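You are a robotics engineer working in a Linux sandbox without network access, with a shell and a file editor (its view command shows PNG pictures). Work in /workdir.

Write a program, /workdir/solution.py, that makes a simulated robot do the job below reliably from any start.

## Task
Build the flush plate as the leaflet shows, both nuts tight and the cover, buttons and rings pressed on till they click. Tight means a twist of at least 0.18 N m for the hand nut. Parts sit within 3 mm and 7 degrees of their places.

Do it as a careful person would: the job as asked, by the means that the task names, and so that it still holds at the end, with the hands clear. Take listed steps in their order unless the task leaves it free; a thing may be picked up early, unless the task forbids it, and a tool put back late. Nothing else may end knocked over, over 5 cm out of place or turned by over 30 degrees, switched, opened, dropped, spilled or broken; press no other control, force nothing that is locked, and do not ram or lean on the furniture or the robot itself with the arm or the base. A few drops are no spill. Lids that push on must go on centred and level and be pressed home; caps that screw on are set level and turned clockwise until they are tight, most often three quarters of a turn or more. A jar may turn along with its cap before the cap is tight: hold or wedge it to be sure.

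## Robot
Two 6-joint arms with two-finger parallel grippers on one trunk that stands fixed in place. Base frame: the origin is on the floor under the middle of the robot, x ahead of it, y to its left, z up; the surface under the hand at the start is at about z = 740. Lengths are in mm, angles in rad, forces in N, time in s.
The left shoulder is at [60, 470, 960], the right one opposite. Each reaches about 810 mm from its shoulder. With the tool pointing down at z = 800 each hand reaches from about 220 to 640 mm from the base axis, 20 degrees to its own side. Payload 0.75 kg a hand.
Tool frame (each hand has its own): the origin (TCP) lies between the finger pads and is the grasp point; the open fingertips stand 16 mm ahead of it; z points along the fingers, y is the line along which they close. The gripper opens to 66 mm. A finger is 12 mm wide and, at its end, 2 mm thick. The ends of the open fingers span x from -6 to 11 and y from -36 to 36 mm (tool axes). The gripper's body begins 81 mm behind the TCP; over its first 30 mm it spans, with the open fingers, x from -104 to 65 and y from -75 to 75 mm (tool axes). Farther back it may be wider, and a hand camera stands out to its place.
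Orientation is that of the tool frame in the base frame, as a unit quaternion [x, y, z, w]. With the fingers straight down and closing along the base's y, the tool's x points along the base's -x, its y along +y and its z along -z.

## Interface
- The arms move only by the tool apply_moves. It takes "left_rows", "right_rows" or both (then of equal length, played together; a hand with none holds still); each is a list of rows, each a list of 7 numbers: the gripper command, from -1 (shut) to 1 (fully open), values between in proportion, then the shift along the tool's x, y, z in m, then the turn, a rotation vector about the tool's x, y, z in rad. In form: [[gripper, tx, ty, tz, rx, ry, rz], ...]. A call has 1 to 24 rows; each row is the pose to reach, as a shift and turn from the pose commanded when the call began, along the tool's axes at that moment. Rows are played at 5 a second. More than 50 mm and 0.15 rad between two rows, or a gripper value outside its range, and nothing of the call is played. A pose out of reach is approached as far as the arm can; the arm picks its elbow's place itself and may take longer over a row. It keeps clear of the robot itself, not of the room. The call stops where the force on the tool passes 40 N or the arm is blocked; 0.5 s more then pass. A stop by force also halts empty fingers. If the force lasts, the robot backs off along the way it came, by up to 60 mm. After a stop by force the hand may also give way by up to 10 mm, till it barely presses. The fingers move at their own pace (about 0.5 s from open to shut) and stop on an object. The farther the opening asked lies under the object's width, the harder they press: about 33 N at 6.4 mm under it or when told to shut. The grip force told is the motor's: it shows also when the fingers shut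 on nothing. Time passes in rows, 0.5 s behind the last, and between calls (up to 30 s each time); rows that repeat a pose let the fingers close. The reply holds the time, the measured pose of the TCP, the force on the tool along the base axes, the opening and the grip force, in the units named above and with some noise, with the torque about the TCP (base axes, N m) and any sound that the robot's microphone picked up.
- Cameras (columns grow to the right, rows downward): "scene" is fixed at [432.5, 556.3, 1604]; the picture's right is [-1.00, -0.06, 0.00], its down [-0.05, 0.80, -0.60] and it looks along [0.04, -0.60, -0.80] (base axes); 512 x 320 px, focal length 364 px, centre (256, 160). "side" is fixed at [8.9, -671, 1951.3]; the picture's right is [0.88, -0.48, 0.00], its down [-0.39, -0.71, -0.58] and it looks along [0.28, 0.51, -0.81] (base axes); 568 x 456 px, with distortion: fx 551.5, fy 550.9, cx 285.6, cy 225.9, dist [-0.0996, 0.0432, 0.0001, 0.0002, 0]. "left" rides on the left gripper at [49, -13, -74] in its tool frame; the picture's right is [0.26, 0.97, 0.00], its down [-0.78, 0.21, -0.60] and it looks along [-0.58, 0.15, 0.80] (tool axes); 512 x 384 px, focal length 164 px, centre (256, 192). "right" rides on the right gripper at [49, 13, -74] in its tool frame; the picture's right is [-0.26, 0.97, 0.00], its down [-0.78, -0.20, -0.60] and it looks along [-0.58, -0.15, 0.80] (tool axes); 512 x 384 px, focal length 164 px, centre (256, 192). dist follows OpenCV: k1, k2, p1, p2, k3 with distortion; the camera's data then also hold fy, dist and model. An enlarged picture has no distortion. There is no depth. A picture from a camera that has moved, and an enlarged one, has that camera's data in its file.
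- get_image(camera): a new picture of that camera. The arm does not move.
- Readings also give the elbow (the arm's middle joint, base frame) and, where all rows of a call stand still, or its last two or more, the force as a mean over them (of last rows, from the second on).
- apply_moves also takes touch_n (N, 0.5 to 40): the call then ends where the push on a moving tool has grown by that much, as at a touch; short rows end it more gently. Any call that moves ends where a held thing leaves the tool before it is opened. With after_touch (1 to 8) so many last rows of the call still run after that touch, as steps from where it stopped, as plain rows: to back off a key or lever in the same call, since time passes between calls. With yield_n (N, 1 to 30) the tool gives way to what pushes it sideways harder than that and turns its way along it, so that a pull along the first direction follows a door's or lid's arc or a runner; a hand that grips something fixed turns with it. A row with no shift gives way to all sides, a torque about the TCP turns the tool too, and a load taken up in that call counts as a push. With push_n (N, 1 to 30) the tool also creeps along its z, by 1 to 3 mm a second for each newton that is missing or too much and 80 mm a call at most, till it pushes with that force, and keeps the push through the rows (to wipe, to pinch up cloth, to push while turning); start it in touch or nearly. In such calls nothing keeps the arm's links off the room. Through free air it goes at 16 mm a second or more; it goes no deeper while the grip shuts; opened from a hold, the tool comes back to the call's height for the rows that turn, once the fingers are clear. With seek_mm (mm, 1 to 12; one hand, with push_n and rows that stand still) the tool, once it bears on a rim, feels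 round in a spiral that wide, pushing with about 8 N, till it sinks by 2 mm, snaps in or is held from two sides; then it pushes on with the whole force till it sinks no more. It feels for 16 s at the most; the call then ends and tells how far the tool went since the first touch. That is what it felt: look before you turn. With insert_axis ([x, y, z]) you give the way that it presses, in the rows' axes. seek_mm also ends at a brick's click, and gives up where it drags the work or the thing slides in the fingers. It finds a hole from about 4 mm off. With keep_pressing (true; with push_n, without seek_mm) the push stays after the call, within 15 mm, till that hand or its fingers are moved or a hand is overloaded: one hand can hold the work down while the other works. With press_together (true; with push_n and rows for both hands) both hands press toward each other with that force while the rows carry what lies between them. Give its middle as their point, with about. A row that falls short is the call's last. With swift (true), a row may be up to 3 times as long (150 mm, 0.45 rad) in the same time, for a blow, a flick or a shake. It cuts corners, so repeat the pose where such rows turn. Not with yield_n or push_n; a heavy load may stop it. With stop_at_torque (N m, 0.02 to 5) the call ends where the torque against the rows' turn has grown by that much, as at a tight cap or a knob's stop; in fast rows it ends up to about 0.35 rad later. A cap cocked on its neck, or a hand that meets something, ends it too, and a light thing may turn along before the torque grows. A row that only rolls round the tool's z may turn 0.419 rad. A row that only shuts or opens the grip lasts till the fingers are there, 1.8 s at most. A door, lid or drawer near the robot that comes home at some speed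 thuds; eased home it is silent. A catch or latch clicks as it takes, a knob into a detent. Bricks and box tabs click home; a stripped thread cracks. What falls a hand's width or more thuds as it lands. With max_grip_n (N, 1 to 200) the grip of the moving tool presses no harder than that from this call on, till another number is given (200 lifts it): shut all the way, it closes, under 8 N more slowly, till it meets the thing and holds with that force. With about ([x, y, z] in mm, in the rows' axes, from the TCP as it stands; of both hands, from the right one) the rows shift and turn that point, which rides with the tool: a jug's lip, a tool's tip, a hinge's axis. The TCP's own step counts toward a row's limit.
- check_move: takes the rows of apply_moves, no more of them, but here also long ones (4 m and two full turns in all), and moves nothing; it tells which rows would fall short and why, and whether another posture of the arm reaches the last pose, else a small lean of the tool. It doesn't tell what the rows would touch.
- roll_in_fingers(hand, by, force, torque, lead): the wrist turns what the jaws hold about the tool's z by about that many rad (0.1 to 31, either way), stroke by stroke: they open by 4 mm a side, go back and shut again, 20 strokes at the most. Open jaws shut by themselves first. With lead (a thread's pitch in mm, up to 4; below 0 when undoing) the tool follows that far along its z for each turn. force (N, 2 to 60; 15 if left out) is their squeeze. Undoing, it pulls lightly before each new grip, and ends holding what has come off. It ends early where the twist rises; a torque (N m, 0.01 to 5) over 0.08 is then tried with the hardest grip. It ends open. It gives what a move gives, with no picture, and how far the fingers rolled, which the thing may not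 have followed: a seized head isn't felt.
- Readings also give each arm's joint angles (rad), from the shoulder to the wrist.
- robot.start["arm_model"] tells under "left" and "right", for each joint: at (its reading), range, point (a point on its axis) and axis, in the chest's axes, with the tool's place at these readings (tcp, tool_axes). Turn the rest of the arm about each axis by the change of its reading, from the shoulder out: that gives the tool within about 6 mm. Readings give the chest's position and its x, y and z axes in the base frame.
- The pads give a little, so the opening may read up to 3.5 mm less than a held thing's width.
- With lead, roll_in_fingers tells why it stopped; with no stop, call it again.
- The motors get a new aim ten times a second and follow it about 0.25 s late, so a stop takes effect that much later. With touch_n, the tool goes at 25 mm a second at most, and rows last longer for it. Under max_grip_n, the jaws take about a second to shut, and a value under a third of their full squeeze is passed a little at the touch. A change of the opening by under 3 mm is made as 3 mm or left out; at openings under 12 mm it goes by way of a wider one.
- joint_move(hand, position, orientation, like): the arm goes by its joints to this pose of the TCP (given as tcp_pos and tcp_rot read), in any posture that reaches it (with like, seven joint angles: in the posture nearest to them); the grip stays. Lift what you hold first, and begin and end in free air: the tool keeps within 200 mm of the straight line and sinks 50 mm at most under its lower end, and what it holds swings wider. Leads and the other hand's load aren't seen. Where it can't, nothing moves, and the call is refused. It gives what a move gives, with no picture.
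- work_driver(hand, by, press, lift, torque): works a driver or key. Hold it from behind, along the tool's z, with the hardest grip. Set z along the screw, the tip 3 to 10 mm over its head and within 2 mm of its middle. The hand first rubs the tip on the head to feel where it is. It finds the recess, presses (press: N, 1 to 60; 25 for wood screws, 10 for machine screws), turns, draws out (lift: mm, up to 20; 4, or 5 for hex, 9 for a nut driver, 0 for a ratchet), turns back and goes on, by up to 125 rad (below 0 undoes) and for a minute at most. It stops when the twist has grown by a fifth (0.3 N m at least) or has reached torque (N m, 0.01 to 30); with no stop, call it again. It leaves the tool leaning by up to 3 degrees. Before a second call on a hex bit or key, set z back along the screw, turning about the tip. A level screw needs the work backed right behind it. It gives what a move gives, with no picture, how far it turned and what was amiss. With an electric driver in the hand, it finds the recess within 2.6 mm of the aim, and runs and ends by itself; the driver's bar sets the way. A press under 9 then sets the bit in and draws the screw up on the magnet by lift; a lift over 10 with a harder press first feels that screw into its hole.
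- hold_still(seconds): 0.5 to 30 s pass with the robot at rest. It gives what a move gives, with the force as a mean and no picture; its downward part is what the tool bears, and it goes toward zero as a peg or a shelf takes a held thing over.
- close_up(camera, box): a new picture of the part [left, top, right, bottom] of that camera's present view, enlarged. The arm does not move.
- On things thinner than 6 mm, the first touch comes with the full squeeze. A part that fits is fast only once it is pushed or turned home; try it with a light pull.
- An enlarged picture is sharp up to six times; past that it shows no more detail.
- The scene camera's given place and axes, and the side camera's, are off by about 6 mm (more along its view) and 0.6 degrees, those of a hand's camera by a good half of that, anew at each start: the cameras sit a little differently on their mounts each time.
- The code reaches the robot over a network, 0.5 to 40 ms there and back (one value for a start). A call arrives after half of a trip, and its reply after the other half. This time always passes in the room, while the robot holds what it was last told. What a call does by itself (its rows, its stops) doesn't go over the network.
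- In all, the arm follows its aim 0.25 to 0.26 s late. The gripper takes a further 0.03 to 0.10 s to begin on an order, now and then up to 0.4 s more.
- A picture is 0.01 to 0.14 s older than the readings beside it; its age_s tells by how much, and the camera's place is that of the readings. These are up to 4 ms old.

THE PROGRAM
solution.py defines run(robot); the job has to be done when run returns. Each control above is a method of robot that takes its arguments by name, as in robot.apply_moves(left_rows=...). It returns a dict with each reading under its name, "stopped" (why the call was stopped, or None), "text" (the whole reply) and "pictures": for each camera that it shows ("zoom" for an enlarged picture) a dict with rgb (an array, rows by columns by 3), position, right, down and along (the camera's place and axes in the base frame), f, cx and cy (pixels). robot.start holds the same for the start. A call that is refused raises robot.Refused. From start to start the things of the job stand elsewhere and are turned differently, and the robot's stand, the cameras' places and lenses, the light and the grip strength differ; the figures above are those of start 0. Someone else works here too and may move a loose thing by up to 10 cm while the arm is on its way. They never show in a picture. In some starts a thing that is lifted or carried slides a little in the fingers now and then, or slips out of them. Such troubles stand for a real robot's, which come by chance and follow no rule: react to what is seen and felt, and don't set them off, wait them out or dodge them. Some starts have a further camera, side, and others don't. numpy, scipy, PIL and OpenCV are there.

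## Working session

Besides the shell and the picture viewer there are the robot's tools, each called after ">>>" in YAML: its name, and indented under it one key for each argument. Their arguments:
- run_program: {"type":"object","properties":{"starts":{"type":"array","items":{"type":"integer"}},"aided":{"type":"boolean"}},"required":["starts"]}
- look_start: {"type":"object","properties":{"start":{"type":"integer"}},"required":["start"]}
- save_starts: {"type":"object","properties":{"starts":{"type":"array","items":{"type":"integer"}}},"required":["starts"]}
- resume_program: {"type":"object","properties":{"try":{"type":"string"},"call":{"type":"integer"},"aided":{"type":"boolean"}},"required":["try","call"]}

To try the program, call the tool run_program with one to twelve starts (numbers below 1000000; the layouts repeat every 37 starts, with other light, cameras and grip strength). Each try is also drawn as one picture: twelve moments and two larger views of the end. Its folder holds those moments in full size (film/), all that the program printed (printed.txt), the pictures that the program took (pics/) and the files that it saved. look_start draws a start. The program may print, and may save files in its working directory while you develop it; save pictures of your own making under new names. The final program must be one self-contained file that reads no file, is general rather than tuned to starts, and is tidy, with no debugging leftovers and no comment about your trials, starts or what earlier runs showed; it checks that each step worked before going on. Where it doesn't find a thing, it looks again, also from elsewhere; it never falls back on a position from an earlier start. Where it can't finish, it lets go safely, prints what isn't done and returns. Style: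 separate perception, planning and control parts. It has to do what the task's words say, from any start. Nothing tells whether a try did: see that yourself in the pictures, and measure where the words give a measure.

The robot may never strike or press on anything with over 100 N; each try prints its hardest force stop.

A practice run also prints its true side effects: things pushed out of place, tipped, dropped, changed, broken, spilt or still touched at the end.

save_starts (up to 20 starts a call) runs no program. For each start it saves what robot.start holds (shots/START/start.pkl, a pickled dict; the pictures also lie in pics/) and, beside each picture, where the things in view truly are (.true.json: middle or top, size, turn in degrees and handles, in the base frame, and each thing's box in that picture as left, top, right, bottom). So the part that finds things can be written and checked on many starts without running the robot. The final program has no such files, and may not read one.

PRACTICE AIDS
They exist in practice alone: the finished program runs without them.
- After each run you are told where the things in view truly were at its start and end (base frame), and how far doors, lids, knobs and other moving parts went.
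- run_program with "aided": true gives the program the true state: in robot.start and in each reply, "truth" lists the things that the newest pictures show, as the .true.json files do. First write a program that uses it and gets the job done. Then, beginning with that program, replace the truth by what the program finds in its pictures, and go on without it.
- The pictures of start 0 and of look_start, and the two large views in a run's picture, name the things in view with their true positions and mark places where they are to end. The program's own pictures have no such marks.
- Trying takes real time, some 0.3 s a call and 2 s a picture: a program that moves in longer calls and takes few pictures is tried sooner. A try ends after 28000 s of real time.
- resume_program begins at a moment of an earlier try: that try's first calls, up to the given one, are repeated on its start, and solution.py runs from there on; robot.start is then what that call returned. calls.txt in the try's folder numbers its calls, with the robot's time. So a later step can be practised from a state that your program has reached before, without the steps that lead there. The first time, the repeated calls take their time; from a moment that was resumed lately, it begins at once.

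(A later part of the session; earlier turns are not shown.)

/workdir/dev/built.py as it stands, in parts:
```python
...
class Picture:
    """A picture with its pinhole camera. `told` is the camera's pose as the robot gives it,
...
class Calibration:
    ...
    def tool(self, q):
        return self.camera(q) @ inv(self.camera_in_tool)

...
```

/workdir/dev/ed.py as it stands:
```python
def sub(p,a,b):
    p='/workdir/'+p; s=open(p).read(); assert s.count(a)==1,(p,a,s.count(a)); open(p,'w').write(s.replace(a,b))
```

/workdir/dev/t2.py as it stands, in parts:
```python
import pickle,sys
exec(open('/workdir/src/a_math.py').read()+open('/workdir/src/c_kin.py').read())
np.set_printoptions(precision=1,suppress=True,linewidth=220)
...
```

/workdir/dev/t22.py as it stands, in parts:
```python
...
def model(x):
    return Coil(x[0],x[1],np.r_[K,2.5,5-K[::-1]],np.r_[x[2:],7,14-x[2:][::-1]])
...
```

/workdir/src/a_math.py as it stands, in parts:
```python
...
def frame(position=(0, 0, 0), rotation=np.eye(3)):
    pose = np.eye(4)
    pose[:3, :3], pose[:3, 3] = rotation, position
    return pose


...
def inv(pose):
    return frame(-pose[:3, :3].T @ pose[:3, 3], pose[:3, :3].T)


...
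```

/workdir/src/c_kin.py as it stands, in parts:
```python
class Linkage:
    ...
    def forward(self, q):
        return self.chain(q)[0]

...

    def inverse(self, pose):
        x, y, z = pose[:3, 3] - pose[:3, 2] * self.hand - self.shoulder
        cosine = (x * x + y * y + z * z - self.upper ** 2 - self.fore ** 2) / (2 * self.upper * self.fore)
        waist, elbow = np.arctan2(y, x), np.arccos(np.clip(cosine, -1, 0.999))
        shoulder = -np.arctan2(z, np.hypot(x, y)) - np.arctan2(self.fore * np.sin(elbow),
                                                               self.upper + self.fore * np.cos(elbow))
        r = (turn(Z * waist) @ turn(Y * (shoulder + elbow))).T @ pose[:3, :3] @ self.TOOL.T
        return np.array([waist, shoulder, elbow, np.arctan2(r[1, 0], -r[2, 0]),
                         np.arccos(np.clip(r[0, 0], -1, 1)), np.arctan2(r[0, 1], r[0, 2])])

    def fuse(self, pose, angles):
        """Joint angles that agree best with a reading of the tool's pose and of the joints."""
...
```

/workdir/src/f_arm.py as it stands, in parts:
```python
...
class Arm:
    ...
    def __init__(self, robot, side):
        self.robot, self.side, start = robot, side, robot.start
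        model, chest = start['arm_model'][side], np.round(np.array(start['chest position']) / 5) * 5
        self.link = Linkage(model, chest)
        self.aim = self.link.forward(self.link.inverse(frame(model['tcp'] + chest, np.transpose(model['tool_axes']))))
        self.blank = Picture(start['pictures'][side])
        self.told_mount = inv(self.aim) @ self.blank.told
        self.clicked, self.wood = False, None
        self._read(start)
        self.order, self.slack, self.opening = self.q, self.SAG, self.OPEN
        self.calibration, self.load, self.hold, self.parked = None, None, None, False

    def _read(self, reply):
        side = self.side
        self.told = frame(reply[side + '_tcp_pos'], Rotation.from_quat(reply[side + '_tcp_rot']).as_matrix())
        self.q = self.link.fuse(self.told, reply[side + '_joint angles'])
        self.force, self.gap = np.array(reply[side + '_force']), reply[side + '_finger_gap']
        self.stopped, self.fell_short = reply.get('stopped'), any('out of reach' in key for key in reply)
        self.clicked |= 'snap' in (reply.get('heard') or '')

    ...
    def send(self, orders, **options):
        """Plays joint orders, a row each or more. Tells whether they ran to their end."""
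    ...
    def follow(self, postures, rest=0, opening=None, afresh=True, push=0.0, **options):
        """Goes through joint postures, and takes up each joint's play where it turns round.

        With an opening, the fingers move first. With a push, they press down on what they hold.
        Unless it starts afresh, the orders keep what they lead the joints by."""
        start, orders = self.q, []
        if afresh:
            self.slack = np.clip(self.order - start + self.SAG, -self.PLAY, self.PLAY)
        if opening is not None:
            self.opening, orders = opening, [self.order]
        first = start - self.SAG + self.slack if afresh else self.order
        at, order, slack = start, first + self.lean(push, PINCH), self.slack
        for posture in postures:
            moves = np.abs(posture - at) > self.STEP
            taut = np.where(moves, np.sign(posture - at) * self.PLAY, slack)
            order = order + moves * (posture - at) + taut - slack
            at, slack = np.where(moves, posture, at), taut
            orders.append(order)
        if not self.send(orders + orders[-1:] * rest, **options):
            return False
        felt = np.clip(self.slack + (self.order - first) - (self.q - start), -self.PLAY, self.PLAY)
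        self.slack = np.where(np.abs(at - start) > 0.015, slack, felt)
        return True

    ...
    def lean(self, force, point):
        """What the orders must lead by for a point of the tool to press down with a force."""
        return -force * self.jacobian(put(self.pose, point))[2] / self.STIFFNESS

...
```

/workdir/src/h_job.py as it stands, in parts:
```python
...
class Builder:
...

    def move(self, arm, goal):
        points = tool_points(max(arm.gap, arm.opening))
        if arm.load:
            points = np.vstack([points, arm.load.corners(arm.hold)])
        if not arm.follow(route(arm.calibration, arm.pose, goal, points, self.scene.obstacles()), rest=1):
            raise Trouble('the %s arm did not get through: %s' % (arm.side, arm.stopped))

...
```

```bash
cd /workdir; ls runs/046*/ | head -80; sed -n 1,200p runs/046*/o.txt | cut -c1-190
```

```text
calls.txt
ck_0985_fit_small_trim_ring.pkl
film
film.png
log.pkl
o.txt
pics
printed.txt
solution.py
v0733_part.jpg
v0742_held.jpg
v0745_held.jpg
v0750_held.jpg
v0758_held.jpg
v0761_held.jpg
v0764_held.jpg
v0769_held.jpg
v0788_held.jpg
v0791_held.jpg
v0794_held.jpg
v0799_held.jpg
v0808_held.jpg
v0811_held.jpg
v0814_held.jpg
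v0819_held.jpg
v0827_held.jpg
v0830_held.jpg
v0833_held.jpg
v0838_held.jpg
v0848_held.jpg
v0851_held.jpg
v0854_held.jpg
v0859_held.jpg
v0873_held.jpg
v0876_held.jpg
v0879_held.jpg
v0884_held.jpg
v0891_held.jpg
v0895_held.jpg
v0905_part.jpg
v0908_part.jpg
v0917_held.jpg
v0920_held.jpg
v0925_held.jpg
v0935_held.jpg
v0941_held.jpg
v0949_held.jpg
v0952_held.jpg
v0955_held.jpg
v0960_held.jpg
v0970_held.jpg
v0973_held.jpg
v0977_held.jpg
v1035_survey.jpg
v1045_closer.jpg
v1050_part.jpg
v1064_held.jpg
v1068_held.jpg
v1073_held.jpg
v1086_held.jpg
v1090_part.jpg
v1105_part.jpg
TRIAL 0 [0.65 1.01 0.  ]
[729] TAKE small trim ring right tilt 15 w 47.3 cost 0.9 from [-131.35 -290.42   -0.39] to [ -0. -42.  44.]
[733]   part small trim ring [ 1.04 -1.13 -1.72 -1.84  2.89  0.  ] share 0.86 n 0 [-130.32 -291.56   -2.11]
     truth small trim ring [-129. -292.    5.] yaw 83.0 tilt 0 [ 0. 11.]
[736]     up 2 h 2.9 [ 0.22  0.91  0.   15.85 -8.76 -0.07]
[738]     low 2 h 1.1 [-0.81 -1.21  0.    6.18 -3.12 -1.27] Fz 4.8
[742]   held [-2.02 -0.24  0.29 -1.93 -2.69  0.  ] share 0.85 n 0 at [-128.7  -288.22   28.68] axis [ -6.55 -11.82] gap 45.1
[745]   held [ 0.07 -0.01 -0.05  0.03 -0.53 -0.  ] share 0.88 n 0 at [ -1.3  -42.57  85.34] axis [3.63 5.65] gap 45.1
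[747]     up 1 h 7.5 [ 0.73 -0.62 -0.    6.86 -7.29 -1.91]
      locate right [ 0.13  0.6   0.03  2.28 -0.34  1.01] share 0.60 n 0 tries 1
[750]   held [  1.47   0.     4.15   3.43 -67.61  -0.66] share 0.93 n 0 at [  0.01 -40.34  59.16] axis [-37.17 -57.49] gap 45.1
[751]     up 1 h 1.5 [  0.56   0.33   0.   -14.46   7.91   3.89]
[754]     low 3 h -0.9 [ 0.5   0.92  0.   -2.89  3.75  1.64] Fz 1.5
        rub 1.5 h -1.0 Fz 2.6
[758]   held [-0.   -0.02  0.02 -0.11  0.76  0.01] share 0.94 n 0 at [ -0.16 -42.06  42.23] axis [2.8  5.48] gap 45.1
RESULT [ -0.16 -42.06  42.23] 0.006150066858217262
     truth small trim ring [  0. -43.  48.] yaw 128.0 tilt 0 [43. 54.]
[761]   held [  0.16  -0.     0.03  -0.19 -23.86   0.03] share 0.92 n 0 at [ -1.63 -43.8   64.03] axis [-0.64 -6.94] gap 45.1
TRIAL 1 [-1.93 -0.51  0.  ]
[764]   held [ 0.    0.    0.02  0.57 -0.61 -0.1 ] share 0.92 n 0 at [ -1.93 -42.07  85.03] axis [ 3.44 -2.29] gap 45.1
[766]     up 1 h 9.2 [  0.65  -0.31   0.     9.35 -10.52   0.97]
      locate right [ 0.09  0.07 -0.07  0.53  1.16 -0.92] share 0.75 n 0 tries 1
[769]   held [-0.01 -0.   -0.03 -0.42  0.75  0.07] share 0.92 n 0 at [ -0.05 -40.16  65.79] axis [ 1.37 -1.13] gap 45.1
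[774]     up 5 h 6.9 [0.85 0.43 0.   0.56 1.35 0.18]
[778]     low 4 h 12.0 [ -2.73  -0.79   0.   -11.25  13.84  -2.84] Fz 8.1
        rub 1.5 h -0.7 Fz 3.5
        rub 2.2 h -8.6 Fz -0.9
[784]     low 4 h -0.6 [-1.06 -0.73  0.    4.28 -0.62 -1.44] Fz 4.5
        rub 3.0 h 0.0 Fz 3.0
[788]   held [-0.1   0.07 -0.28  7.49  8.   -1.25] share 0.94 n 0 at [ -0.14 -42.02  41.83] axis [-2.4   8.08] gap 45.1
RESULT [ -0.14 -42.02  41.83] 0.008432719273572324
     truth small trim ring [  0. -43.  48.] yaw 127.0 tilt 1 [42. 54.]
[791]   held [  0.09  -0.01   0.02   0.56 -15.3   -0.11] share 0.91 n 0 at [ -1.43 -42.95  64.8 ] axis [-6.64 -0.61] gap 45.1
TRIAL 2 [ 1.06 -0.56  0.  ]
[794]   held [-0.01  0.01 -0.01  0.4  -2.14 -0.06] share 0.93 n 0 at [ -2.84 -41.47  85.54] axis [0.87 2.09] gap 45.1
[796]     up 1 h 7.4 [ 0.89  0.24  0.    9.92 -9.5  -2.  ]
      locate right [-0.32  0.53  0.13  0.68 -1.23 -1.75] share 0.84 n 0 tries 1
[799]   held [-0.01  0.   -0.03 -0.43  1.77  0.08] share 0.92 n 0 at [ -0.22 -41.08  63.81] axis [4.1  1.95] gap 45.1
[800]     up 1 h 7.4 [-0.67  0.43  0.    7.15 -9.1  -1.64]
[804]     low 4 h -0.7 [ 0.74 -0.38  0.   -3.48 -4.69  0.32] Fz 4.3
        rub 1.5 h -0.0 Fz 4.5
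[808]   held [-0.04 -0.   -0.   -0.2   3.74  0.03] share 0.93 n 0 at [ -0.12 -41.87  41.69] axis [5.16 4.99] gap 45.1
RESULT [ -0.12 -41.87  41.69] 0.0071773552785070185
     truth small trim ring [  0. -43.  48.] yaw 113.0 tilt 0 [42. 54.]
[811]   held [ 0.03  0.   -0.05  0.4  -3.04 -0.06] share 0.92 n 0 at [ -2.37 -42.54  62.86] axis [10.28 10.18] gap 45.1
TRIAL 3 [-0.68  1.88  0.  ]
[814]   held [-0.    0.    0.03  1.02 -0.55 -0.16] share 0.92 n 0 at [ -2.18 -43.31  80.84] axis [5.73 9.64] gap 45.1
[816]     up 1 h 8.2 [ 0.01 -0.54  0.    8.33 -9.   -0.12]
      locate right [ 0.06  0.28 -0.7   0.31  0.29 -0.73] share 0.73 n 0 tries 1
[819]   held [-0.    0.   -0.03  0.16  1.41 -0.02] share 0.92 n 0 at [  0.57 -40.41  64.44] axis [ 1.29 -0.48] gap 45.1
[819]     up 0 h 8.4 [ 0.63  0.05  0.   10.71 -9.45 -0.  ]
[823]     low 4 h -0.5 [-1.25  0.81  0.    5.15 -4.53 -0.09] Fz 4.1
        rub 1.5 h 0.2 Fz 4.4
[827]   held [-0.01  0.    0.04 -0.3   0.69  0.05] share 0.92 n 0 at [ -0.08 -42.14  41.86] axis [5.45 3.03] gap 45.1
RESULT [ -0.08 -42.14  41.86] 0.00623205008353895
     truth small trim ring [  0. -43.  48.] yaw 112.0 tilt 0 [42. 54.]
[830]   held [ 0.02  0.   -0.03  0.63 -2.91 -0.1 ] share 0.92 n 0 at [ -1.01 -43.26  63.85] axis [6.15 7.8 ] gap 45.1
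TRIAL 4 [-0.46 -1.11  0.  ]
[833]   held [ 0.01 -0.01  0.02 -0.09 -1.46  0.  ] share 0.92 n 0 at [ -0.78 -42.46  83.75] axis [1.73 0.9 ] gap 45.1
[835]     up 1 h 7.1 [ 0.29 -0.64  0.    5.24 -8.44  0.91]
      locate right [-0.06  0.16 -0.34  1.01 -1.19 -0.79] share 0.83 n 0 tries 1
[838]   held [-0.01  0.   -0.03 -0.42  1.7   0.08] share 0.93 n 0 at [  0.23 -40.33  63.33] axis [ 2.7 -1.8] gap 45.1
[839]     up 1 h 6.9 [ 0.34 -0.44  0.    7.08 -9.42  1.12]
[844]     low 5 h -0.7 [-1.   -1.04  0.   -5.12 -2.21  3.51] Fz 9.4
        rub 1.5 h 0.2 Fz 2.6
[848]   held [-0.01  0.    0.03 -0.37  2.4   0.07] share 0.93 n 0 at [ -0.01 -42.09  41.82] axis [6.3  2.75] gap 45.1
RESULT [ -0.01 -42.09  41.82] 0.006874609947640926
     truth small trim ring [  0. -43.  48.] yaw 112.0 tilt 0 [42. 53.]
[851]   held [  0.38   0.     0.02   0.78 -52.63  -0.12] share 0.91 n 0 at [ -1.53 -42.68  62.74] axis [-25.97 -26.27] gap 45.1
TRIAL 5 [1.81 0.84 0.  ]
[854]   held [-0.01 -0.01  0.04 -0.32 -2.5   0.02] share 0.91 n 0 at [ -2.16 -42.06  85.27] axis [ 6.51 -1.95] gap 45.1
[856]     up 1 h 7.9 [  0.92   0.23   0.    11.06 -12.18  -1.55]
      locate right [-0.24 -0.02 -0.15  0.4   0.49  0.  ] share 0.88 n 0 tries 1
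[859]   held [ 0.    0.   -0.03 -0.61  1.82  0.07] share 0.91 n 0 at [ -0.19 -40.61  64.26] axis [6.02 2.65] gap 45.1
[864]     up 5 h 9.3 [ 0.1   0.5   0.    3.85 -5.85  2.03]
[869]     low 5 h 0.5 [ 1.12  0.12  0.    8.9  -9.71 -4.38] Fz 2.4
        rub 1.5 h -1.1 Fz 2.8
[870]     low 0 h -0.6 [-0.25  0.1   0.   -0.01 -3.09 -3.  ] Fz 2.8
[873]   held [-0.    0.    0.03 -0.61  1.83  0.07] share 0.92 n 0 at [ -0.24 -42.15  41.55] axis [8.67 6.1 ] gap 45.1
RESULT [ -0.24 -42.15  41.55] 0.010603069185335698
     truth small trim ring [  0. -43.  48.] yaw 113.0 tilt 0 [42. 54.]
[876]   held [ 0.03  0.   -0.01  1.42 -6.07 -0.15] share 0.90 n 0 at [ -0.05 -41.73  70.22] axis [5.85 3.01] gap 45.1
TRIAL 6 [-1.14  0.36  0.  ]
[879]   held [-0.01 -0.    0.02 -0.36 -0.91  0.03] share 0.91 n 0 at [ -1.33 -41.65  85.37] axis [2.45 3.3 ] gap 45.1
[881]     up 1 h 9.4 [  1.11   1.33   0.    13.97 -11.66  -1.6 ]
      locate right [ 0.03  0.15 -0.4   0.2   0.67 -0.32] share 0.78 n 0 tries 1
[884]   held [-0.    0.   -0.04 -0.65  1.36  0.08] share 0.90 n 0 at [ -0.34 -41.43  66.25] axis [4.27 2.13] gap 45.1
[885]     up 1 h 4.3 [-0.21 -0.22  0.    7.66 -7.78 -0.07]
[887]     low 2 h 0.4 [-0.73  0.99  0.    7.77 -8.23  0.93] Fz 6.5
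        rub 1.5 h -0.2 Fz 3.6
[891]   held [ -1.37  -0.04  -0.22  -8.61 182.18   2.5 ] share 0.91 n 0 at [ -2.1  -43.81  43.9 ] axis [140.97 131.11] gap 45.1
Trouble the small trim ring has turned in the fingers
[895]   held [ 0.02 -0.   -0.04 -1.   -0.04  0.3 ] share 0.78 n 0 at [  -0.8  -136.04   47.8 ] axis [ 3.72 -5.62] gap 45.1
[897]     up 1 h 4.4 [ 0.72  0.14  0.    6.93 -4.86  2.46]
[900]     low 3 h 1.1 [ 1.47  0.06  0.   10.73 -7.24 -5.73] Fz 3.5
[905]   part small trim ring [-0.42 -0.48 -1.06 -0.1   0.61  0.  ] share 0.45 n 0 [  -3.23 -137.34   -1.06]
     truth small trim ring [  -3. -139.    5.] yaw 128.0 tilt 0 [ 0. 11.]
TRIAL 7 [ 1.   -1.73  0.  ]
[905] TAKE small trim ring right tilt 15 w 47.3 cost 0.7 from [  -3.23 -137.34   -1.06] to [ -0. -42.  44.]
[908]   part small trim ring [ 0.22  0.33 -0.17  0.02  0.46 -0.  ] share 0.43 n 0 [  -3.01 -137.01   -1.23]
     truth small trim ring [  -3. -139.    5.] yaw 128.0 tilt 0 [ 0. 11.]
[911]     up 2 h 4.5 [  0.42   0.4    0.     7.15 -13.66   7.2 ]
[913]     low 2 h 1.1 [  1.59   0.29   0.    15.77 -14.7   -2.57] Fz 3.1
[917]   held [ -2.39  -0.14  -0.52  -1.18 -33.54   0.05] share 0.55 n 0 at [  -3.52 -134.97   25.34] axis [ -8.44 -30.55] gap 45.2
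[920]   held [-0.01 -0.08  0.74  1.92 26.29 -0.44] share 0.77 n 0 at [ -4.05 -41.7   84.94] axis [17.66 26.22] gap 45.2
[922]     up 1 h 6.7 [ 1.29  0.87  0.    3.66 -6.5   0.33]
      locate right [-0.08 -0.44 -0.18  2.48 -0.13 -0.77] share 0.67 n 0 tries 1
[925]   held [ 0.02  0.   -0.03  0.07  0.97 -0.02] share 0.76 n 0 at [ -1.11 -41.62  62.78] axis [-0.32 -1.49] gap 45.2
[926]     up 1 h 3.8 [ 0.5   0.6   0.    5.87 -7.03  0.31]
[929]     low 3 h 3.3 [-1.08 -0.72  0.    5.12 -7.14 -0.76] Fz 8.2
        rub 1.5 h -0.4 Fz 4.4
        rub 2.2 h -0.4 Fz 4.1
        rub 3.0 h -0.6 Fz 3.7
[935]   held [-0.21  0.06 -0.56 11.51 17.43 -3.16] share 0.73 n 0 at [ -0.52 -44.97  45.61] axis [ 8.18 28.46] gap 45.2
[938]     up 2 h 1.5 [ 0.05 -0.69  0.    4.1  -4.91  2.53]
      locate right [-0.02  0.18  0.26  1.46 -0.93 -0.02] share 0.70 n 0 tries 1
[941]   held [ 0.02 -0.    0.15  2.12  9.87 -0.55] share 0.90 n 0 at [ -0.41 -41.52  57.25] axis [ 5.89 13.4 ] gap 45.2
[941]     up 0 h 1.2 [ 0.6  -0.23  0.   15.04 -7.13  0.  ]
[945]     low 4 h -0.0 [-0.51 -0.04  0.    3.28 -3.85  3.14] Fz 2.6
        rub 1.5 h -0.3 Fz 3.6
[949]   held [-0.07 -0.   -0.02 -0.16 12.1   0.06] share 0.92 n 0 at [ -0.21 -41.95  42.17] axis [ 9.34 13.54] gap 45.2
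RESULT [ -0.21 -41.95  42.17] 0.01644782972208281
     truth small trim ring [  0. -43.  48.] yaw 127.0 tilt 1 [42. 54.]
[952]   held [ 0.02  0.01 -0.   -0.33 -3.58  0.09] share 0.85 n 0 at [ -1.93 -43.27  63.76] axis [14.27 16.22] gap 45.2
TRIAL 8 [0.26 1.17 0.  ]
[955]   held [-0.01 -0.01  0.04  0.5  -1.35 -0.14] share 0.83 n 0 at [ -2.72 -41.3   85.01] axis [-2.18  1.56] gap 45.2
[957]     up 1 h 6.5 [ 1.89  0.09  0.    9.74 -7.5  -7.11]
      locate right [-0.35  0.48 -0.47  0.43 -0.56 -0.96] share 0.72 n 0 tries 1
[960]   held [ 0.01  0.   -0.03 -0.64  0.44  0.19] share 0.84 n 0 at [ -1.52 -41.28  62.95] axis [1.95 2.4 ] gap 45.2
[963]     up 3 h 1.8 [-0.57  0.16 -0.    1.99 -7.96 -1.42]
[966]     low 3 h -1.2 [ -0.34   0.83   0.     5.7  -12.05   7.23] Fz 3.9
        rub 1.5 h -0.5 Fz 5.3
      locate right [ -2.14  -0.62  -2.98   2.64 -23.59   0.96] share 0.65 n 0 tries 2
[970]   held [ 0.15  0.03 -0.06 -3.53  6.56  1.03] share 0.88 n 0 at [  0.26 -41.56  43.92] axis [23.76  9.33] gap 45.2
RESULT [  0.26 -41.56  43.92] 0.02552954546356237
     truth small trim ring [  0. -43.  48.] yaw 113.0 tilt 0 [42. 54.]
[973]   held [ 0.03  0.    0.06  0.22 -6.96 -0.07] share 0.81 n 0 at [ -0.89 -43.72  64.21] axis [26.26 10.16] gap 45.2
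[977]   held [ 0.05 -0.03  0.01 -1.96  0.02  0.59] share 0.75 n 0 at [   0.3  -131.89   63.52] axis [-352.35 -616.09] gap 45.2
[980]     up 2 h 2.4 [ 1.28  0.14  0.    4.06 -9.58 -3.1 ]
[982]     low 2 h 5.0 [-0.81 -0.41  0.    3.27 -7.87  3.35] Fz 5.1
   LOSE small trim ring
[985] FIT small trim ring cpu 32 07:43:34 clock 1203.2
[985] SURVEY 0
      locate right [ 4.55  0.95 -0.64 -0.97 15.63  4.67] share 0.72 n 0 tries 2
    search SMALL_RING  2.9s 0.18 [   4 -139    1] t0 | 0.10 [139 219   0] t0 | 0.10 [-25 156   0] t0
    search SMALL_RING  2.4s 0.18 [   4 -139    1] t0 | 0.10 [139 219   0] t0 | 0.10 [-25 156   0] t0
    search SMALL_RING toppled 19.2s 0.26 [   5 -137   11] t29 | 0.20 [   3 -134   10] t24 | 0.18 [   7 -140    9] t35
[1035] CLOSER [   1.9 -131.5   20. ] 58.65
    search SMALL_RING  0.2s 0.18 [   2 -136    1] t0
    search SMALL_RING toppled 1.4s 0.25 [  -2 -144    8] t28 | 0.13 [  -2 -136    9] t14 | 0.13 [   3 -137   15] t178
[1045] TAKE small trim ring right tilt 20 w 47.3 cost 1.4 from [   2.35 -134.48   17.22] to [  0. -42.  44.]
[1050]   part small trim ring [-0.41  1.06 -2.98 -9.12  9.3   4.87] share 0.65 n 0 [   1.89 -133.44   14.18]
     truth small trim ring [   1. -140.   19.] yaw -44.0 tilt 56 [-9. 48.]
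[1052]     up 1 h 5.1 [  1.15   0.02   0.     5.4  -10.11   6.3 ]
[1060]     low 8 h 0.6 [0.23 0.11 0.   4.25 1.52 3.33] Fz 3.1
[1064]   held [ 1.99 -0.17  0.4  13.66  1.95 -5.1 ] share 0.78 n 0 at [   4.47 -132.11   42.51] axis [-431.74 -717.03] gap 45.8
[1068]   held [ 0.02  0.02  0.06  1.38 -0.73 -0.48] share 0.73 n 0 at [ -1.28 -44.25  84.94] axis [0.75 4.21] gap 45.8
[1070]     up 1 h 7.8 [  1.82   0.7    0.    11.8  -12.54   0.43]
      locate right [ 0.48  0.32  0.73 -0.29  4.16 -0.23] share 0.70 n 0 tries 1
[1073]   held [-0.    0.   -0.04 -0.83  0.23  0.31] share 0.75 n 0 at [ -1.43 -41.42  63.85] axis [3.64 1.73] gap 45.8
[1078]     up 5 h 2.9 [ 0.48  0.72  0.   -5.22 -2.34  0.32]
[1082]     low 4 h 1.0 [-0.18  0.49  0.    2.88 -5.56  1.64] Fz 4.8
        rub 1.5 h -2.4 Fz 3.3
[1083]     low 0 h -1.4 [-0.81  0.47  0.    3.3  -3.05 -4.56] Fz 3.3
[1086]   held [-0.06 -0.01 -0.05 -1.43  1.76  0.51] share 0.90 n 0 at [  0.12 -42.14  42.49] axis [6.94 3.81] gap 45.8
[1090]   part small trim ring [ 0.11  0.23 -0.6  -1.9  10.47 -0.  ] share 0.88 n 0 [  0.05 -41.78  41.4 ]
     truth small trim ring [  0. -44.  48.] yaw 127.0 tilt 0 [42. 53.]
[1090] PRESS small trim ring
      locate left [-0.11 -0.29 -1.05 -0.56  0.47 -0.04] share 0.61 n 0 tries 1
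[1097]     up 2 h 2.7 [ -0.36  -0.69   0.    -8.69 -11.19  -1.96]
   HEARD 'snap'
[1105]   part small trim ring [ 0.13 -0.69 -0.94  9.74 -9.27 -0.  ] share 0.84 n 0 [  0.23 -42.42  40.46]
     truth small trim ring [  1. -43.  47.] yaw 131.0 tilt 0 [41. 52.]
```

```bash
cd /workdir; rm -rf /tmp/src_ctx10; cp -r src /tmp/src_ctx10; cat dev/ed.py; grep -n "SAG\|PLAY" -r src dev/job.py dev/harness.py; cat src/d_tell.py
```

```text
def sub(p,a,b):
    p='/workdir/'+p; s=open(p).read(); assert s.count(a)==1,(p,a,s.count(a)); open(p,'w').write(s.replace(a,b))
src/f_arm.py:18:    SAG = np.array([0, 10, 0, 0, 0, 0]) / 1000  # how far a joint gives under the arm's weight
src/f_arm.py:19:    PLAY = np.array([2.0, 15.5, 2.8, 2, 1.5, 2.5]) / 1000  # how far a joint's order leads before it moves
src/f_arm.py:33:        self.order, self.slack, self.opening = self.q, self.SAG, self.OPEN
src/f_arm.py:64:                self.aim, self.order, self.slack = self.told, self.q, self.SAG
src/f_arm.py:75:            self.slack = np.clip(self.order - start + self.SAG, -self.PLAY, self.PLAY)
src/f_arm.py:78:        first = start - self.SAG + self.slack if afresh else self.order
src/f_arm.py:82:            taut = np.where(moves, np.sign(posture - at) * self.PLAY, slack)
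src/f_arm.py:88:        felt = np.clip(self.slack + (self.order - first) - (self.q - start), -self.PLAY, self.PLAY)
src/f_arm.py:143:        self.slack = self.PLAY * (0, 1, 0, 0, 0, 0)
src/f_arm.py:144:        lead = self.slack - self.SAG + self.lean(1, point) * np.reshape(force, (-1, 1))


SEARCHED = np.array([[-175.0, -460.0], [215.0, 440.0]])
SURE, DOUBTFUL = 0.42, 0.25  # evidence for a part


def tilt_trust(kind):
    """How far a part's outline is to be believed about its tilt: a spring's coils slant by themselves."""
    return 0.05 if kind is SPRING else 1.0


def spots_to_check(part, *finds):
    """Where to look more closely for a part: where it was last, then the best of each list of
    finds in turn, first those that have not been looked at yet."""
    def apart(spot, others):
        return all(norm(spot - other) > 25 for other in others)

    ranked = [(rank, put(pose, part.kind.middle)) for found in finds
              for rank, (evidence, pose) in enumerate(found) if evidence > 0.6 * DOUBTFUL]
    spots = [] if part.last_seen is None else [np.r_[part.last_seen[:2, 3], 20]]
    for _, spot in sorted(ranked, key=lambda one: (not apart(one[1], part.sought_at), one[0])):
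        if apart(spot, spots):
            spots.append(spot)
    return spots[:4]


class Scene:
    """What is believed about the work place, and how the hands' pictures keep it up to date."""

    def __init__(self):
        self.plate, self.board, self.leaflet = Body(plate_shape()), Body(board_shape()), Body(leaflet_shape())
        self.furniture = [Body(fixtures_shape()), Body(room_shape())]
        self.parts = parts_list()

    @property
    def fixed(self):
        return [self.plate, self.board, self.leaflet]

    @property
    def lying(self):
        """The parts that are known to lie somewhere, built in or loose."""
        return [part for part in self.parts if part.pose is not None]

    def things(self, but=None):
        return self.fixed + [part for part in self.lying if part is not but]

    def obstacles(self, but=None):
        return self.things(but) + self.furniture

    @staticmethod
    def hand(arm):
        """The fingers of a hand and what they hold."""
        bodies = [Body(fingers_shape(arm.gap), arm.pose)]
        return bodies + [Body(arm.load.shape, arm.pose @ arm.hold)] if arm.load else bodies

    def locate(self, arm, pictures, close=False):
        """Finds the camera in the work frame; from close by, by the assembly alone."""
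        if not close and len(arm.calibration.sights) < 3:
            self.locate(arm, pictures, close=True)
        marks = [self.plate] + [part for part in self.lying if part.seated and part.kind is not SPRING]
        marks += [] if close else [self.board, self.leaflet]
        others, camera = [body for body in self.things() if body not in marks], pictures[-1].pose
        cov = arm.calibration.camera_cov(arm.q) * 1.5 + spread(0.5, 0.001)
        vague = np.trace(cov[:3, :3]) > 10 ** 2
        match, jumped = None, False
        for attempt in range(8 if vague else 3):
            wider = attempt > (3 if vague else 0)
            doubt = cov + wider * Calibration.JUMP
            trial = Match(pictures, marks, doubt, camera[:3, 3], self.hand(arm), others, attempt)
            if match is None or trial.share > match.share + 0.06 * wider:
                match, jumped = trial, wider
            if match.share > 0.55 and attempt >= 2 * vague:
                break
        if match.share > (0.5 if vague or jumped else 0.3):
            arm.calibration.learn(arm.q, inv(match.moved(np.eye(4))) @ camera, match.information, jumped)
        for picture in pictures:
            picture.pose = arm.calibration.camera(arm.q)

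    def locate_by_load(self, arm, pictures):
        """Finds a hand by its load, in the other hand's pictures."""
        (fingers, load), camera = self.hand(arm), arm.calibration.camera(arm.q)
        screens = self.things() + [fingers, Body(hand_shape(), arm.pose)]
        match = Match(pictures, [load], spread(3, 0.015), camera[:3, 3], screens)
        if match.share > 0.4:
            arm.calibration.learn(arm.q, match.moved(camera), match.information)

    def match_part(self, pictures, part, shift, tilt):
        """Matches a part that lies as believed, give or take these shifts and tilts."""
        tilt *= tilt_trust(part.kind)
        cov = spread(shift, (tilt, tilt, 0.05 if tilt_of(part.pose) > 0.05 else 0 if part.kind.round else 0.03))
        return Match(pictures, [part], cov, put(part.pose, part.kind.middle), self.things(part))

    def match_load(self, arm, pictures, slide):
        """Matches what a hand holds. It can slide along the pads and pivot between them, and may
        have done so by much more than expected."""
        fingers, load = self.hand(arm)
        axes, best = np.kron(np.eye(2), fingers.pose[:3, :3]), None
        for picture in pictures:
            picture.screens = [fingers]
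        for attempt, width in enumerate((slide, 3, 3, 7, 7)):
            cov = axes @ spread((width, 0.4, width), (0.012, 0.03 * width * tilt_trust(arm.load.kind), 0.012)) @ axes.T
            match = Match(pictures, [load], cov, put(fingers.pose, PINCH), self.things(), seed=attempt)
            if best is None or match.share > best.share + 0.04:
                best = match
            if best.share > 0.65:
                break
        return best

    def prepare(self, arm, picture):
        """Readies a picture for searching: notes where the hand was, and the board's colour."""
        picture.screens = self.hand(arm)
        points = grid(BOARD[0], (100, BOARD[1, 1]), 8).reshape(-1, 2) @ np.eye(2, 3)
        points = points[picture.shows(points, self.things(self.board))]
        if len(points) > 40:
            colours = picture.colours(points[None])[0]
            warmth = colours[:, 0] - colours[:, 2]
            arm.wood = np.median(colours[warmth >= np.median(warmth)], axis=0)
        picture.wood = arm.wood
        return picture

    def evidence(self, pictures, kind, pose, bodies):
        """How surely pictures show a part near a pose (0 to 1, or None if none shows that place),
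        and its best pose."""
        middle = put(pose, kind.middle)
        near = sorted((p for p in pictures if p.shows(put(pose, kind.core), bodies).mean() > 0.5),
                      key=lambda p: norm(p.pose[:3, 3] - middle) / p.focal)[:3]
        if not near:
            return None, pose
        if kind.round:
            covs = [spread(2, 0.2) if tilt_of(pose) > 0.05 else spread((2, 2, 1), (0.01, 0.01, 0))]
        else:
            covs = [spread(5, (tilt, tilt, 0.1)) for tilt in (0.03, 0.15, 0.25)]
        match = None
        for cov in covs:
            trial = Match(near, [Body(kind.shape, pose)], cov, middle, bodies)
            match = trial if match is None or trial.share > match.share + 0.08 else match
            if match.share > 0.6:
                break
        core = put(match.moved(pose), kind.core)
        colours = [p.likeness(core[None, shown], kind.colour) for p in near if (shown := p.shows(core, bodies)).any()]
        return match.share * min(1, 0.2 + 1.6 * np.mean(colours or [0])), match.moved(pose)

    def restfulness(self, kind, pose):
        """How far it is to be believed (0 to 1) that a part rests in a pose, neither afloat nor sunk in."""
        if (clearance(put(pose, kind.core), self.things()) < -1).mean() > 0.3:
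            return 0.0
        gap = clearance(put(pose, kind.shape.edges[:, :3]), self.obstacles()).min()
        return 1 - 0.3 * np.clip(abs(gap) - (1.5 if kind.round else 4), 0, 1.5)

    def review(self, pictures, reach=np.inf):
        """Forgets the places of those loose parts that pictures from near by do not show there."""
        for part in self.lying:
            near = [p for p in pictures if norm(p.pose[:3, 3] - part.pose[:3, 3]) < reach
                    and p.shows(put(part.pose, part.kind.core), self.things(part)).all()]
            if near and not part.seated and self.evidence(near, part.kind, part.pose, self.things(part))[0] < DOUBTFUL:
                part.lose()

    def resting_places(self, kind, region, spacing, heaped):
        """Points of a region on which a part may lie: on the wide flat tops, or also on other things."""
        cells = grid(*region, spacing).reshape(-1, 2)
        fitted = [part for part in self.lying if part.seated]
        cells = cells[relief(cells, self.furniture[1:] + [self.leaflet]) < 0]
        tops = relief(cells, [self.plate, self.board, *self.furniture, *fitted])
        floors = np.where(((cells > BOARD[0] - 2) & (cells < BOARD[1] + 2)).all(1), 0, COUNTER)
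        floors = np.where((np.abs(cells) < PLATE_HALF).all(1), PLATE_TOP, floors)
        for cover in (part for part in self.lying if part.kind is COVER):
            on_it = (np.abs(put(inv(cover.pose), cells @ np.eye(2, 3))[:, :2]) < COVER_HALF).all(1)
            floors = np.where(on_it, cover.pose[2, 3] + COVER.height, floors)
        places = [np.c_[cells, floors + (8 if kind is BRACE else 0)]]
        if heaped:
            high = np.flatnonzero(tops > floors + 3)
            near = cKDTree(cells[high]).query(cells)[0] < kind.radius if len(high) else []
            places += [np.c_[cells, floors + height][near] for height in (-8, 6, 12, 18, 24, 30)]
        places = np.vstack(places)
        for part in (part for part in self.lying if not part.seated):
            local = put(inv(part.pose), places + kind.middle)
            away = norm(local[:, :2], axis=1) - part.kind.radius if part.kind.round else part.shape.distance(local)
            places = places[away >= 0]
        return places

    def search(self, pictures, kind, toppled=False, region=SEARCHED, heaped=False):
        """The likeliest poses of a part, other than those of the known ones, each after its evidence."""
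        bodies, spacing = self.things(), 2.5 if kind.round else 6.0
        places = self.resting_places(kind, region, spacing, heaped)
        middles = places + kind.middle
        shown = np.array([p.shows(middles, bodies) * (p.focal / norm(middles - p.pose[:3, 3], axis=1)).clip(0, 1.5) ** 2
                          for p in pictures])
        attitudes = kind.attitudes(toppled)
        scores = np.array([scan_for(kind, attitude, places, spacing, pictures, shown) for attitude in attitudes])
        found, least = [], 0.5 * scores.max(initial=0)
        while len(found) < (8 if toppled else 4) and scores.max(initial=0) > least:
            k, n = np.unravel_index(scores.argmax(), scores.shape)
            evidence, pose = self.evidence(pictures, kind, shifted(attitudes[k], places[n]), bodies)
            found.append(((evidence or 0) * self.restfulness(kind, pose), pose))
            alike = [np.trace(other[:3, :3].T @ attitudes[k][:3, :3]) > 2.6 for other in attitudes]
            scores[np.ix_(alike, norm(places - places[n], axis=1) < 0.5 * kind.radius + 6)] = 0
        return sorted(found, key=lambda one: -one[0])
```

```bash
cd /workdir/dev; export PYTHONPATH=$PYTHONPATH:.; python - <<'E'
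from ed import sub
f='src/f_arm.py'
sub(f,'''    SAG = np.array([0, 10, 0, 0, 0, 0]) / 1000  # how far a joint gives under the arm's weight
    PLAY = np.array([2.0, 15.5, 2.8, 2, 1.5, 2.5]) / 1000  # how far a joint's order leads before it moves
''','')
sub(f,'''        self.aim = self.link.forward(self.link.inverse(frame(model['tcp'] + chest, np.transpose(model['tool_axes']))))
        self.blank = Picture(start['pictures'][side])
        self.told_mount = inv(self.aim) @ self.blank.told
        self.clicked, self.wood = False, None
        self._read(start)
        self.order, self.slack, self.opening = self.q, self.SAG, self.OPEN
        self.calibration, self.load, self.hold, self.parked = None, None, None, False
''','''        tool = self.link.forward(self.link.inverse(frame(model['tcp'] + chest, np.transpose(model['tool_axes']))))
        self.blank = Picture(start['pictures'][side])
        self.told_mount = inv(tool) @ self.blank.told
        self.clicked, self.wood, self.opening = False, None, self.OPEN
        self._read(start)
        self._guess_aim(1)
        self.calibration, self.load, self.hold, self.parked = None, None, None, False
''')
sub(f,'''        self.told = frame(reply[side + '_tcp_pos'], Rotation.from_quat(reply[side + '_tcp_rot']).as_matrix())
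        self.q = self.link.fuse(self.told, reply[side + '_joint angles'])
''','''        told = frame(reply[side + '_tcp_pos'], Rotation.from_quat(reply[side + '_tcp_rot']).as_matrix())
        self.angles = [float(angle) for angle in reply[side + '_joint angles']]
        self.q = self.link.fuse(told, self.angles)
''')
sub(f,'''    @property
    def pose(self):
        return self.calibration.tool(self.q)
''','''    def _guess_aim(self, borne):
        """Takes the arm to be ordered to where it stands, with a share of its weight borne by the motors."""
        self.order, self.slack = self.q - borne * self.sag(self.q), (1 - borne) * self.sag(self.q)
        self.aim, self.aim_known = self.link.forward(self.order), False

    @property
    def pose(self):
        return self.calibration.tool(self.q)

    def sag(self, q):
        """How far each joint gives under the arm's weight."""
        return np.array([0, 0.043 * self.link.overhang(q), 7.6, 0, 1, 0]) / 1000

    def play(self, q):
        """How far each joint's order leads before it moves."""
        return np.array([2, 3.2 + 0.0246 * self.link.overhang(q), 3.5, 2, 1.5, 2.5]) / 1000

    def fix_aim(self):
        """Rows count from the pose last ordered, which the start and a stop leave unknown. This orders
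        the arm outright to where it stands, in free air."""
        self._guess_aim(1)
        with suppress(self.robot.Refused):
            self._read(self.robot.joint_move(hand=self.side, position=self.aim[:3, 3].tolist(), like=self.angles,
                                             orientation=Rotation.from_matrix(self.aim[:3, :3]).as_quat().tolist()))
            self.aim_known = not self.stopped
''')
sub(f,'''                self.aim, self.order, self.slack = self.told, self.q, self.SAG
''','''                self._guess_aim(0.6)
''')
sub(f,'''        start, orders = self.q, []
        if afresh:
            self.slack = np.clip(self.order - start + self.SAG, -self.PLAY, self.PLAY)
        if opening is not None:
            self.opening, orders = opening, [self.order]
        first = start - self.SAG + self.slack if afresh else self.order
        at, order, slack = start, first + self.lean(push, PINCH), self.slack
        for posture in postures:
            moves = np.abs(posture - at) > self.STEP
            taut = np.where(moves, np.sign(posture - at) * self.PLAY, slack)
            order = order + moves * (posture - at) + taut - slack
            at, slack = np.where(moves, posture, at), taut
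            orders.append(order)
        if not self.send(orders + orders[-1:] * rest, **options):
            return False
        felt = np.clip(self.slack + (self.order - first) - (self.q - start), -self.PLAY, self.PLAY)
        self.slack = np.where(np.abs(at - start) > 0.015, slack, felt)
''','''        start, first, play, orders = self.q, self.order + self.sag(self.q), self.play(self.q), []
        if afresh:
            self.slack = np.clip(first - start, -play, play)
            first = start + self.slack
        if opening is not None:
            self.opening, orders = opening, [self.order]
        at, order, slack = start, first + self.lean(push, PINCH), self.slack
        for posture in postures:
            moves = np.abs(posture - at) > self.STEP
            taut = np.where(moves, np.sign(posture - at) * self.play(posture), slack)
            order = order + moves * (posture - at) + taut - slack
            at, slack = np.where(moves, posture, at), taut
            orders.append(order - self.sag(at))
        if not self.send(orders + orders[-1:] * rest, **options):
            return False
        felt = np.clip(self.slack + (self.order + self.sag(at) - first) - (self.q - start), -play, play)
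        self.slack = np.where(np.abs(at - start) > 0.015, slack, felt)
''')
sub(f,'''        self.slack = self.PLAY * (0, 1, 0, 0, 0, 0)
        lead = self.slack - self.SAG + self.lean(1, point) * np.reshape(force, (-1, 1))
''','''        self.slack = self.play(self.q) * (0, 1, 0, 0, 0, 0)
        lead = self.slack - self.sag(self.q) + self.lean(1, point) * np.reshape(force, (-1, 1))
''')
sub('src/c_kin.py','''    def inverse(self, pose):
''','''    def overhang(self, q):
        """Level distance from the shoulder to the wrist."""
        return self.upper * np.cos(q[1]) + self.fore * np.cos(q[1] + q[2])

    def inverse(self, pose):
''')
h='src/h_job.py'
sub(h,'''    def move(self, arm, goal):
''','''    def move(self, arm, goal):
        if not arm.aim_known:
            arm.fix_aim()
''')
E
head -30 ../src/a_math.py
```

```text
"""Builds the flush plate with two arms, guided by the hand cameras.

The file has five parts: geometry, models of the things and of the robot, perception, planning
and control. Lengths are in mm, angles in rad. Poses are 4 x 4 matrices. The "work frame" has its
origin under the middle of the back plate, on top of the board, with x toward the wall and z up.
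"""
from functools import partial

import cv2
import numpy as np
from scipy.ndimage import distance_transform_edt, gaussian_filter1d
from scipy.spatial import ConvexHull, cKDTree
from scipy.spatial.transform import Rotation

# ======================================================================================
# Geometry
# ======================================================================================

X, Y, Z = np.eye(3)
norm = np.linalg.norm


def unit(v):
    v = np.asarray(v, float)
    return v / np.maximum(norm(v, axis=-1, keepdims=True), 1e-12)


def wrap(angle):
    return (angle + np.pi) % (2 * np.pi) - np.pi
```

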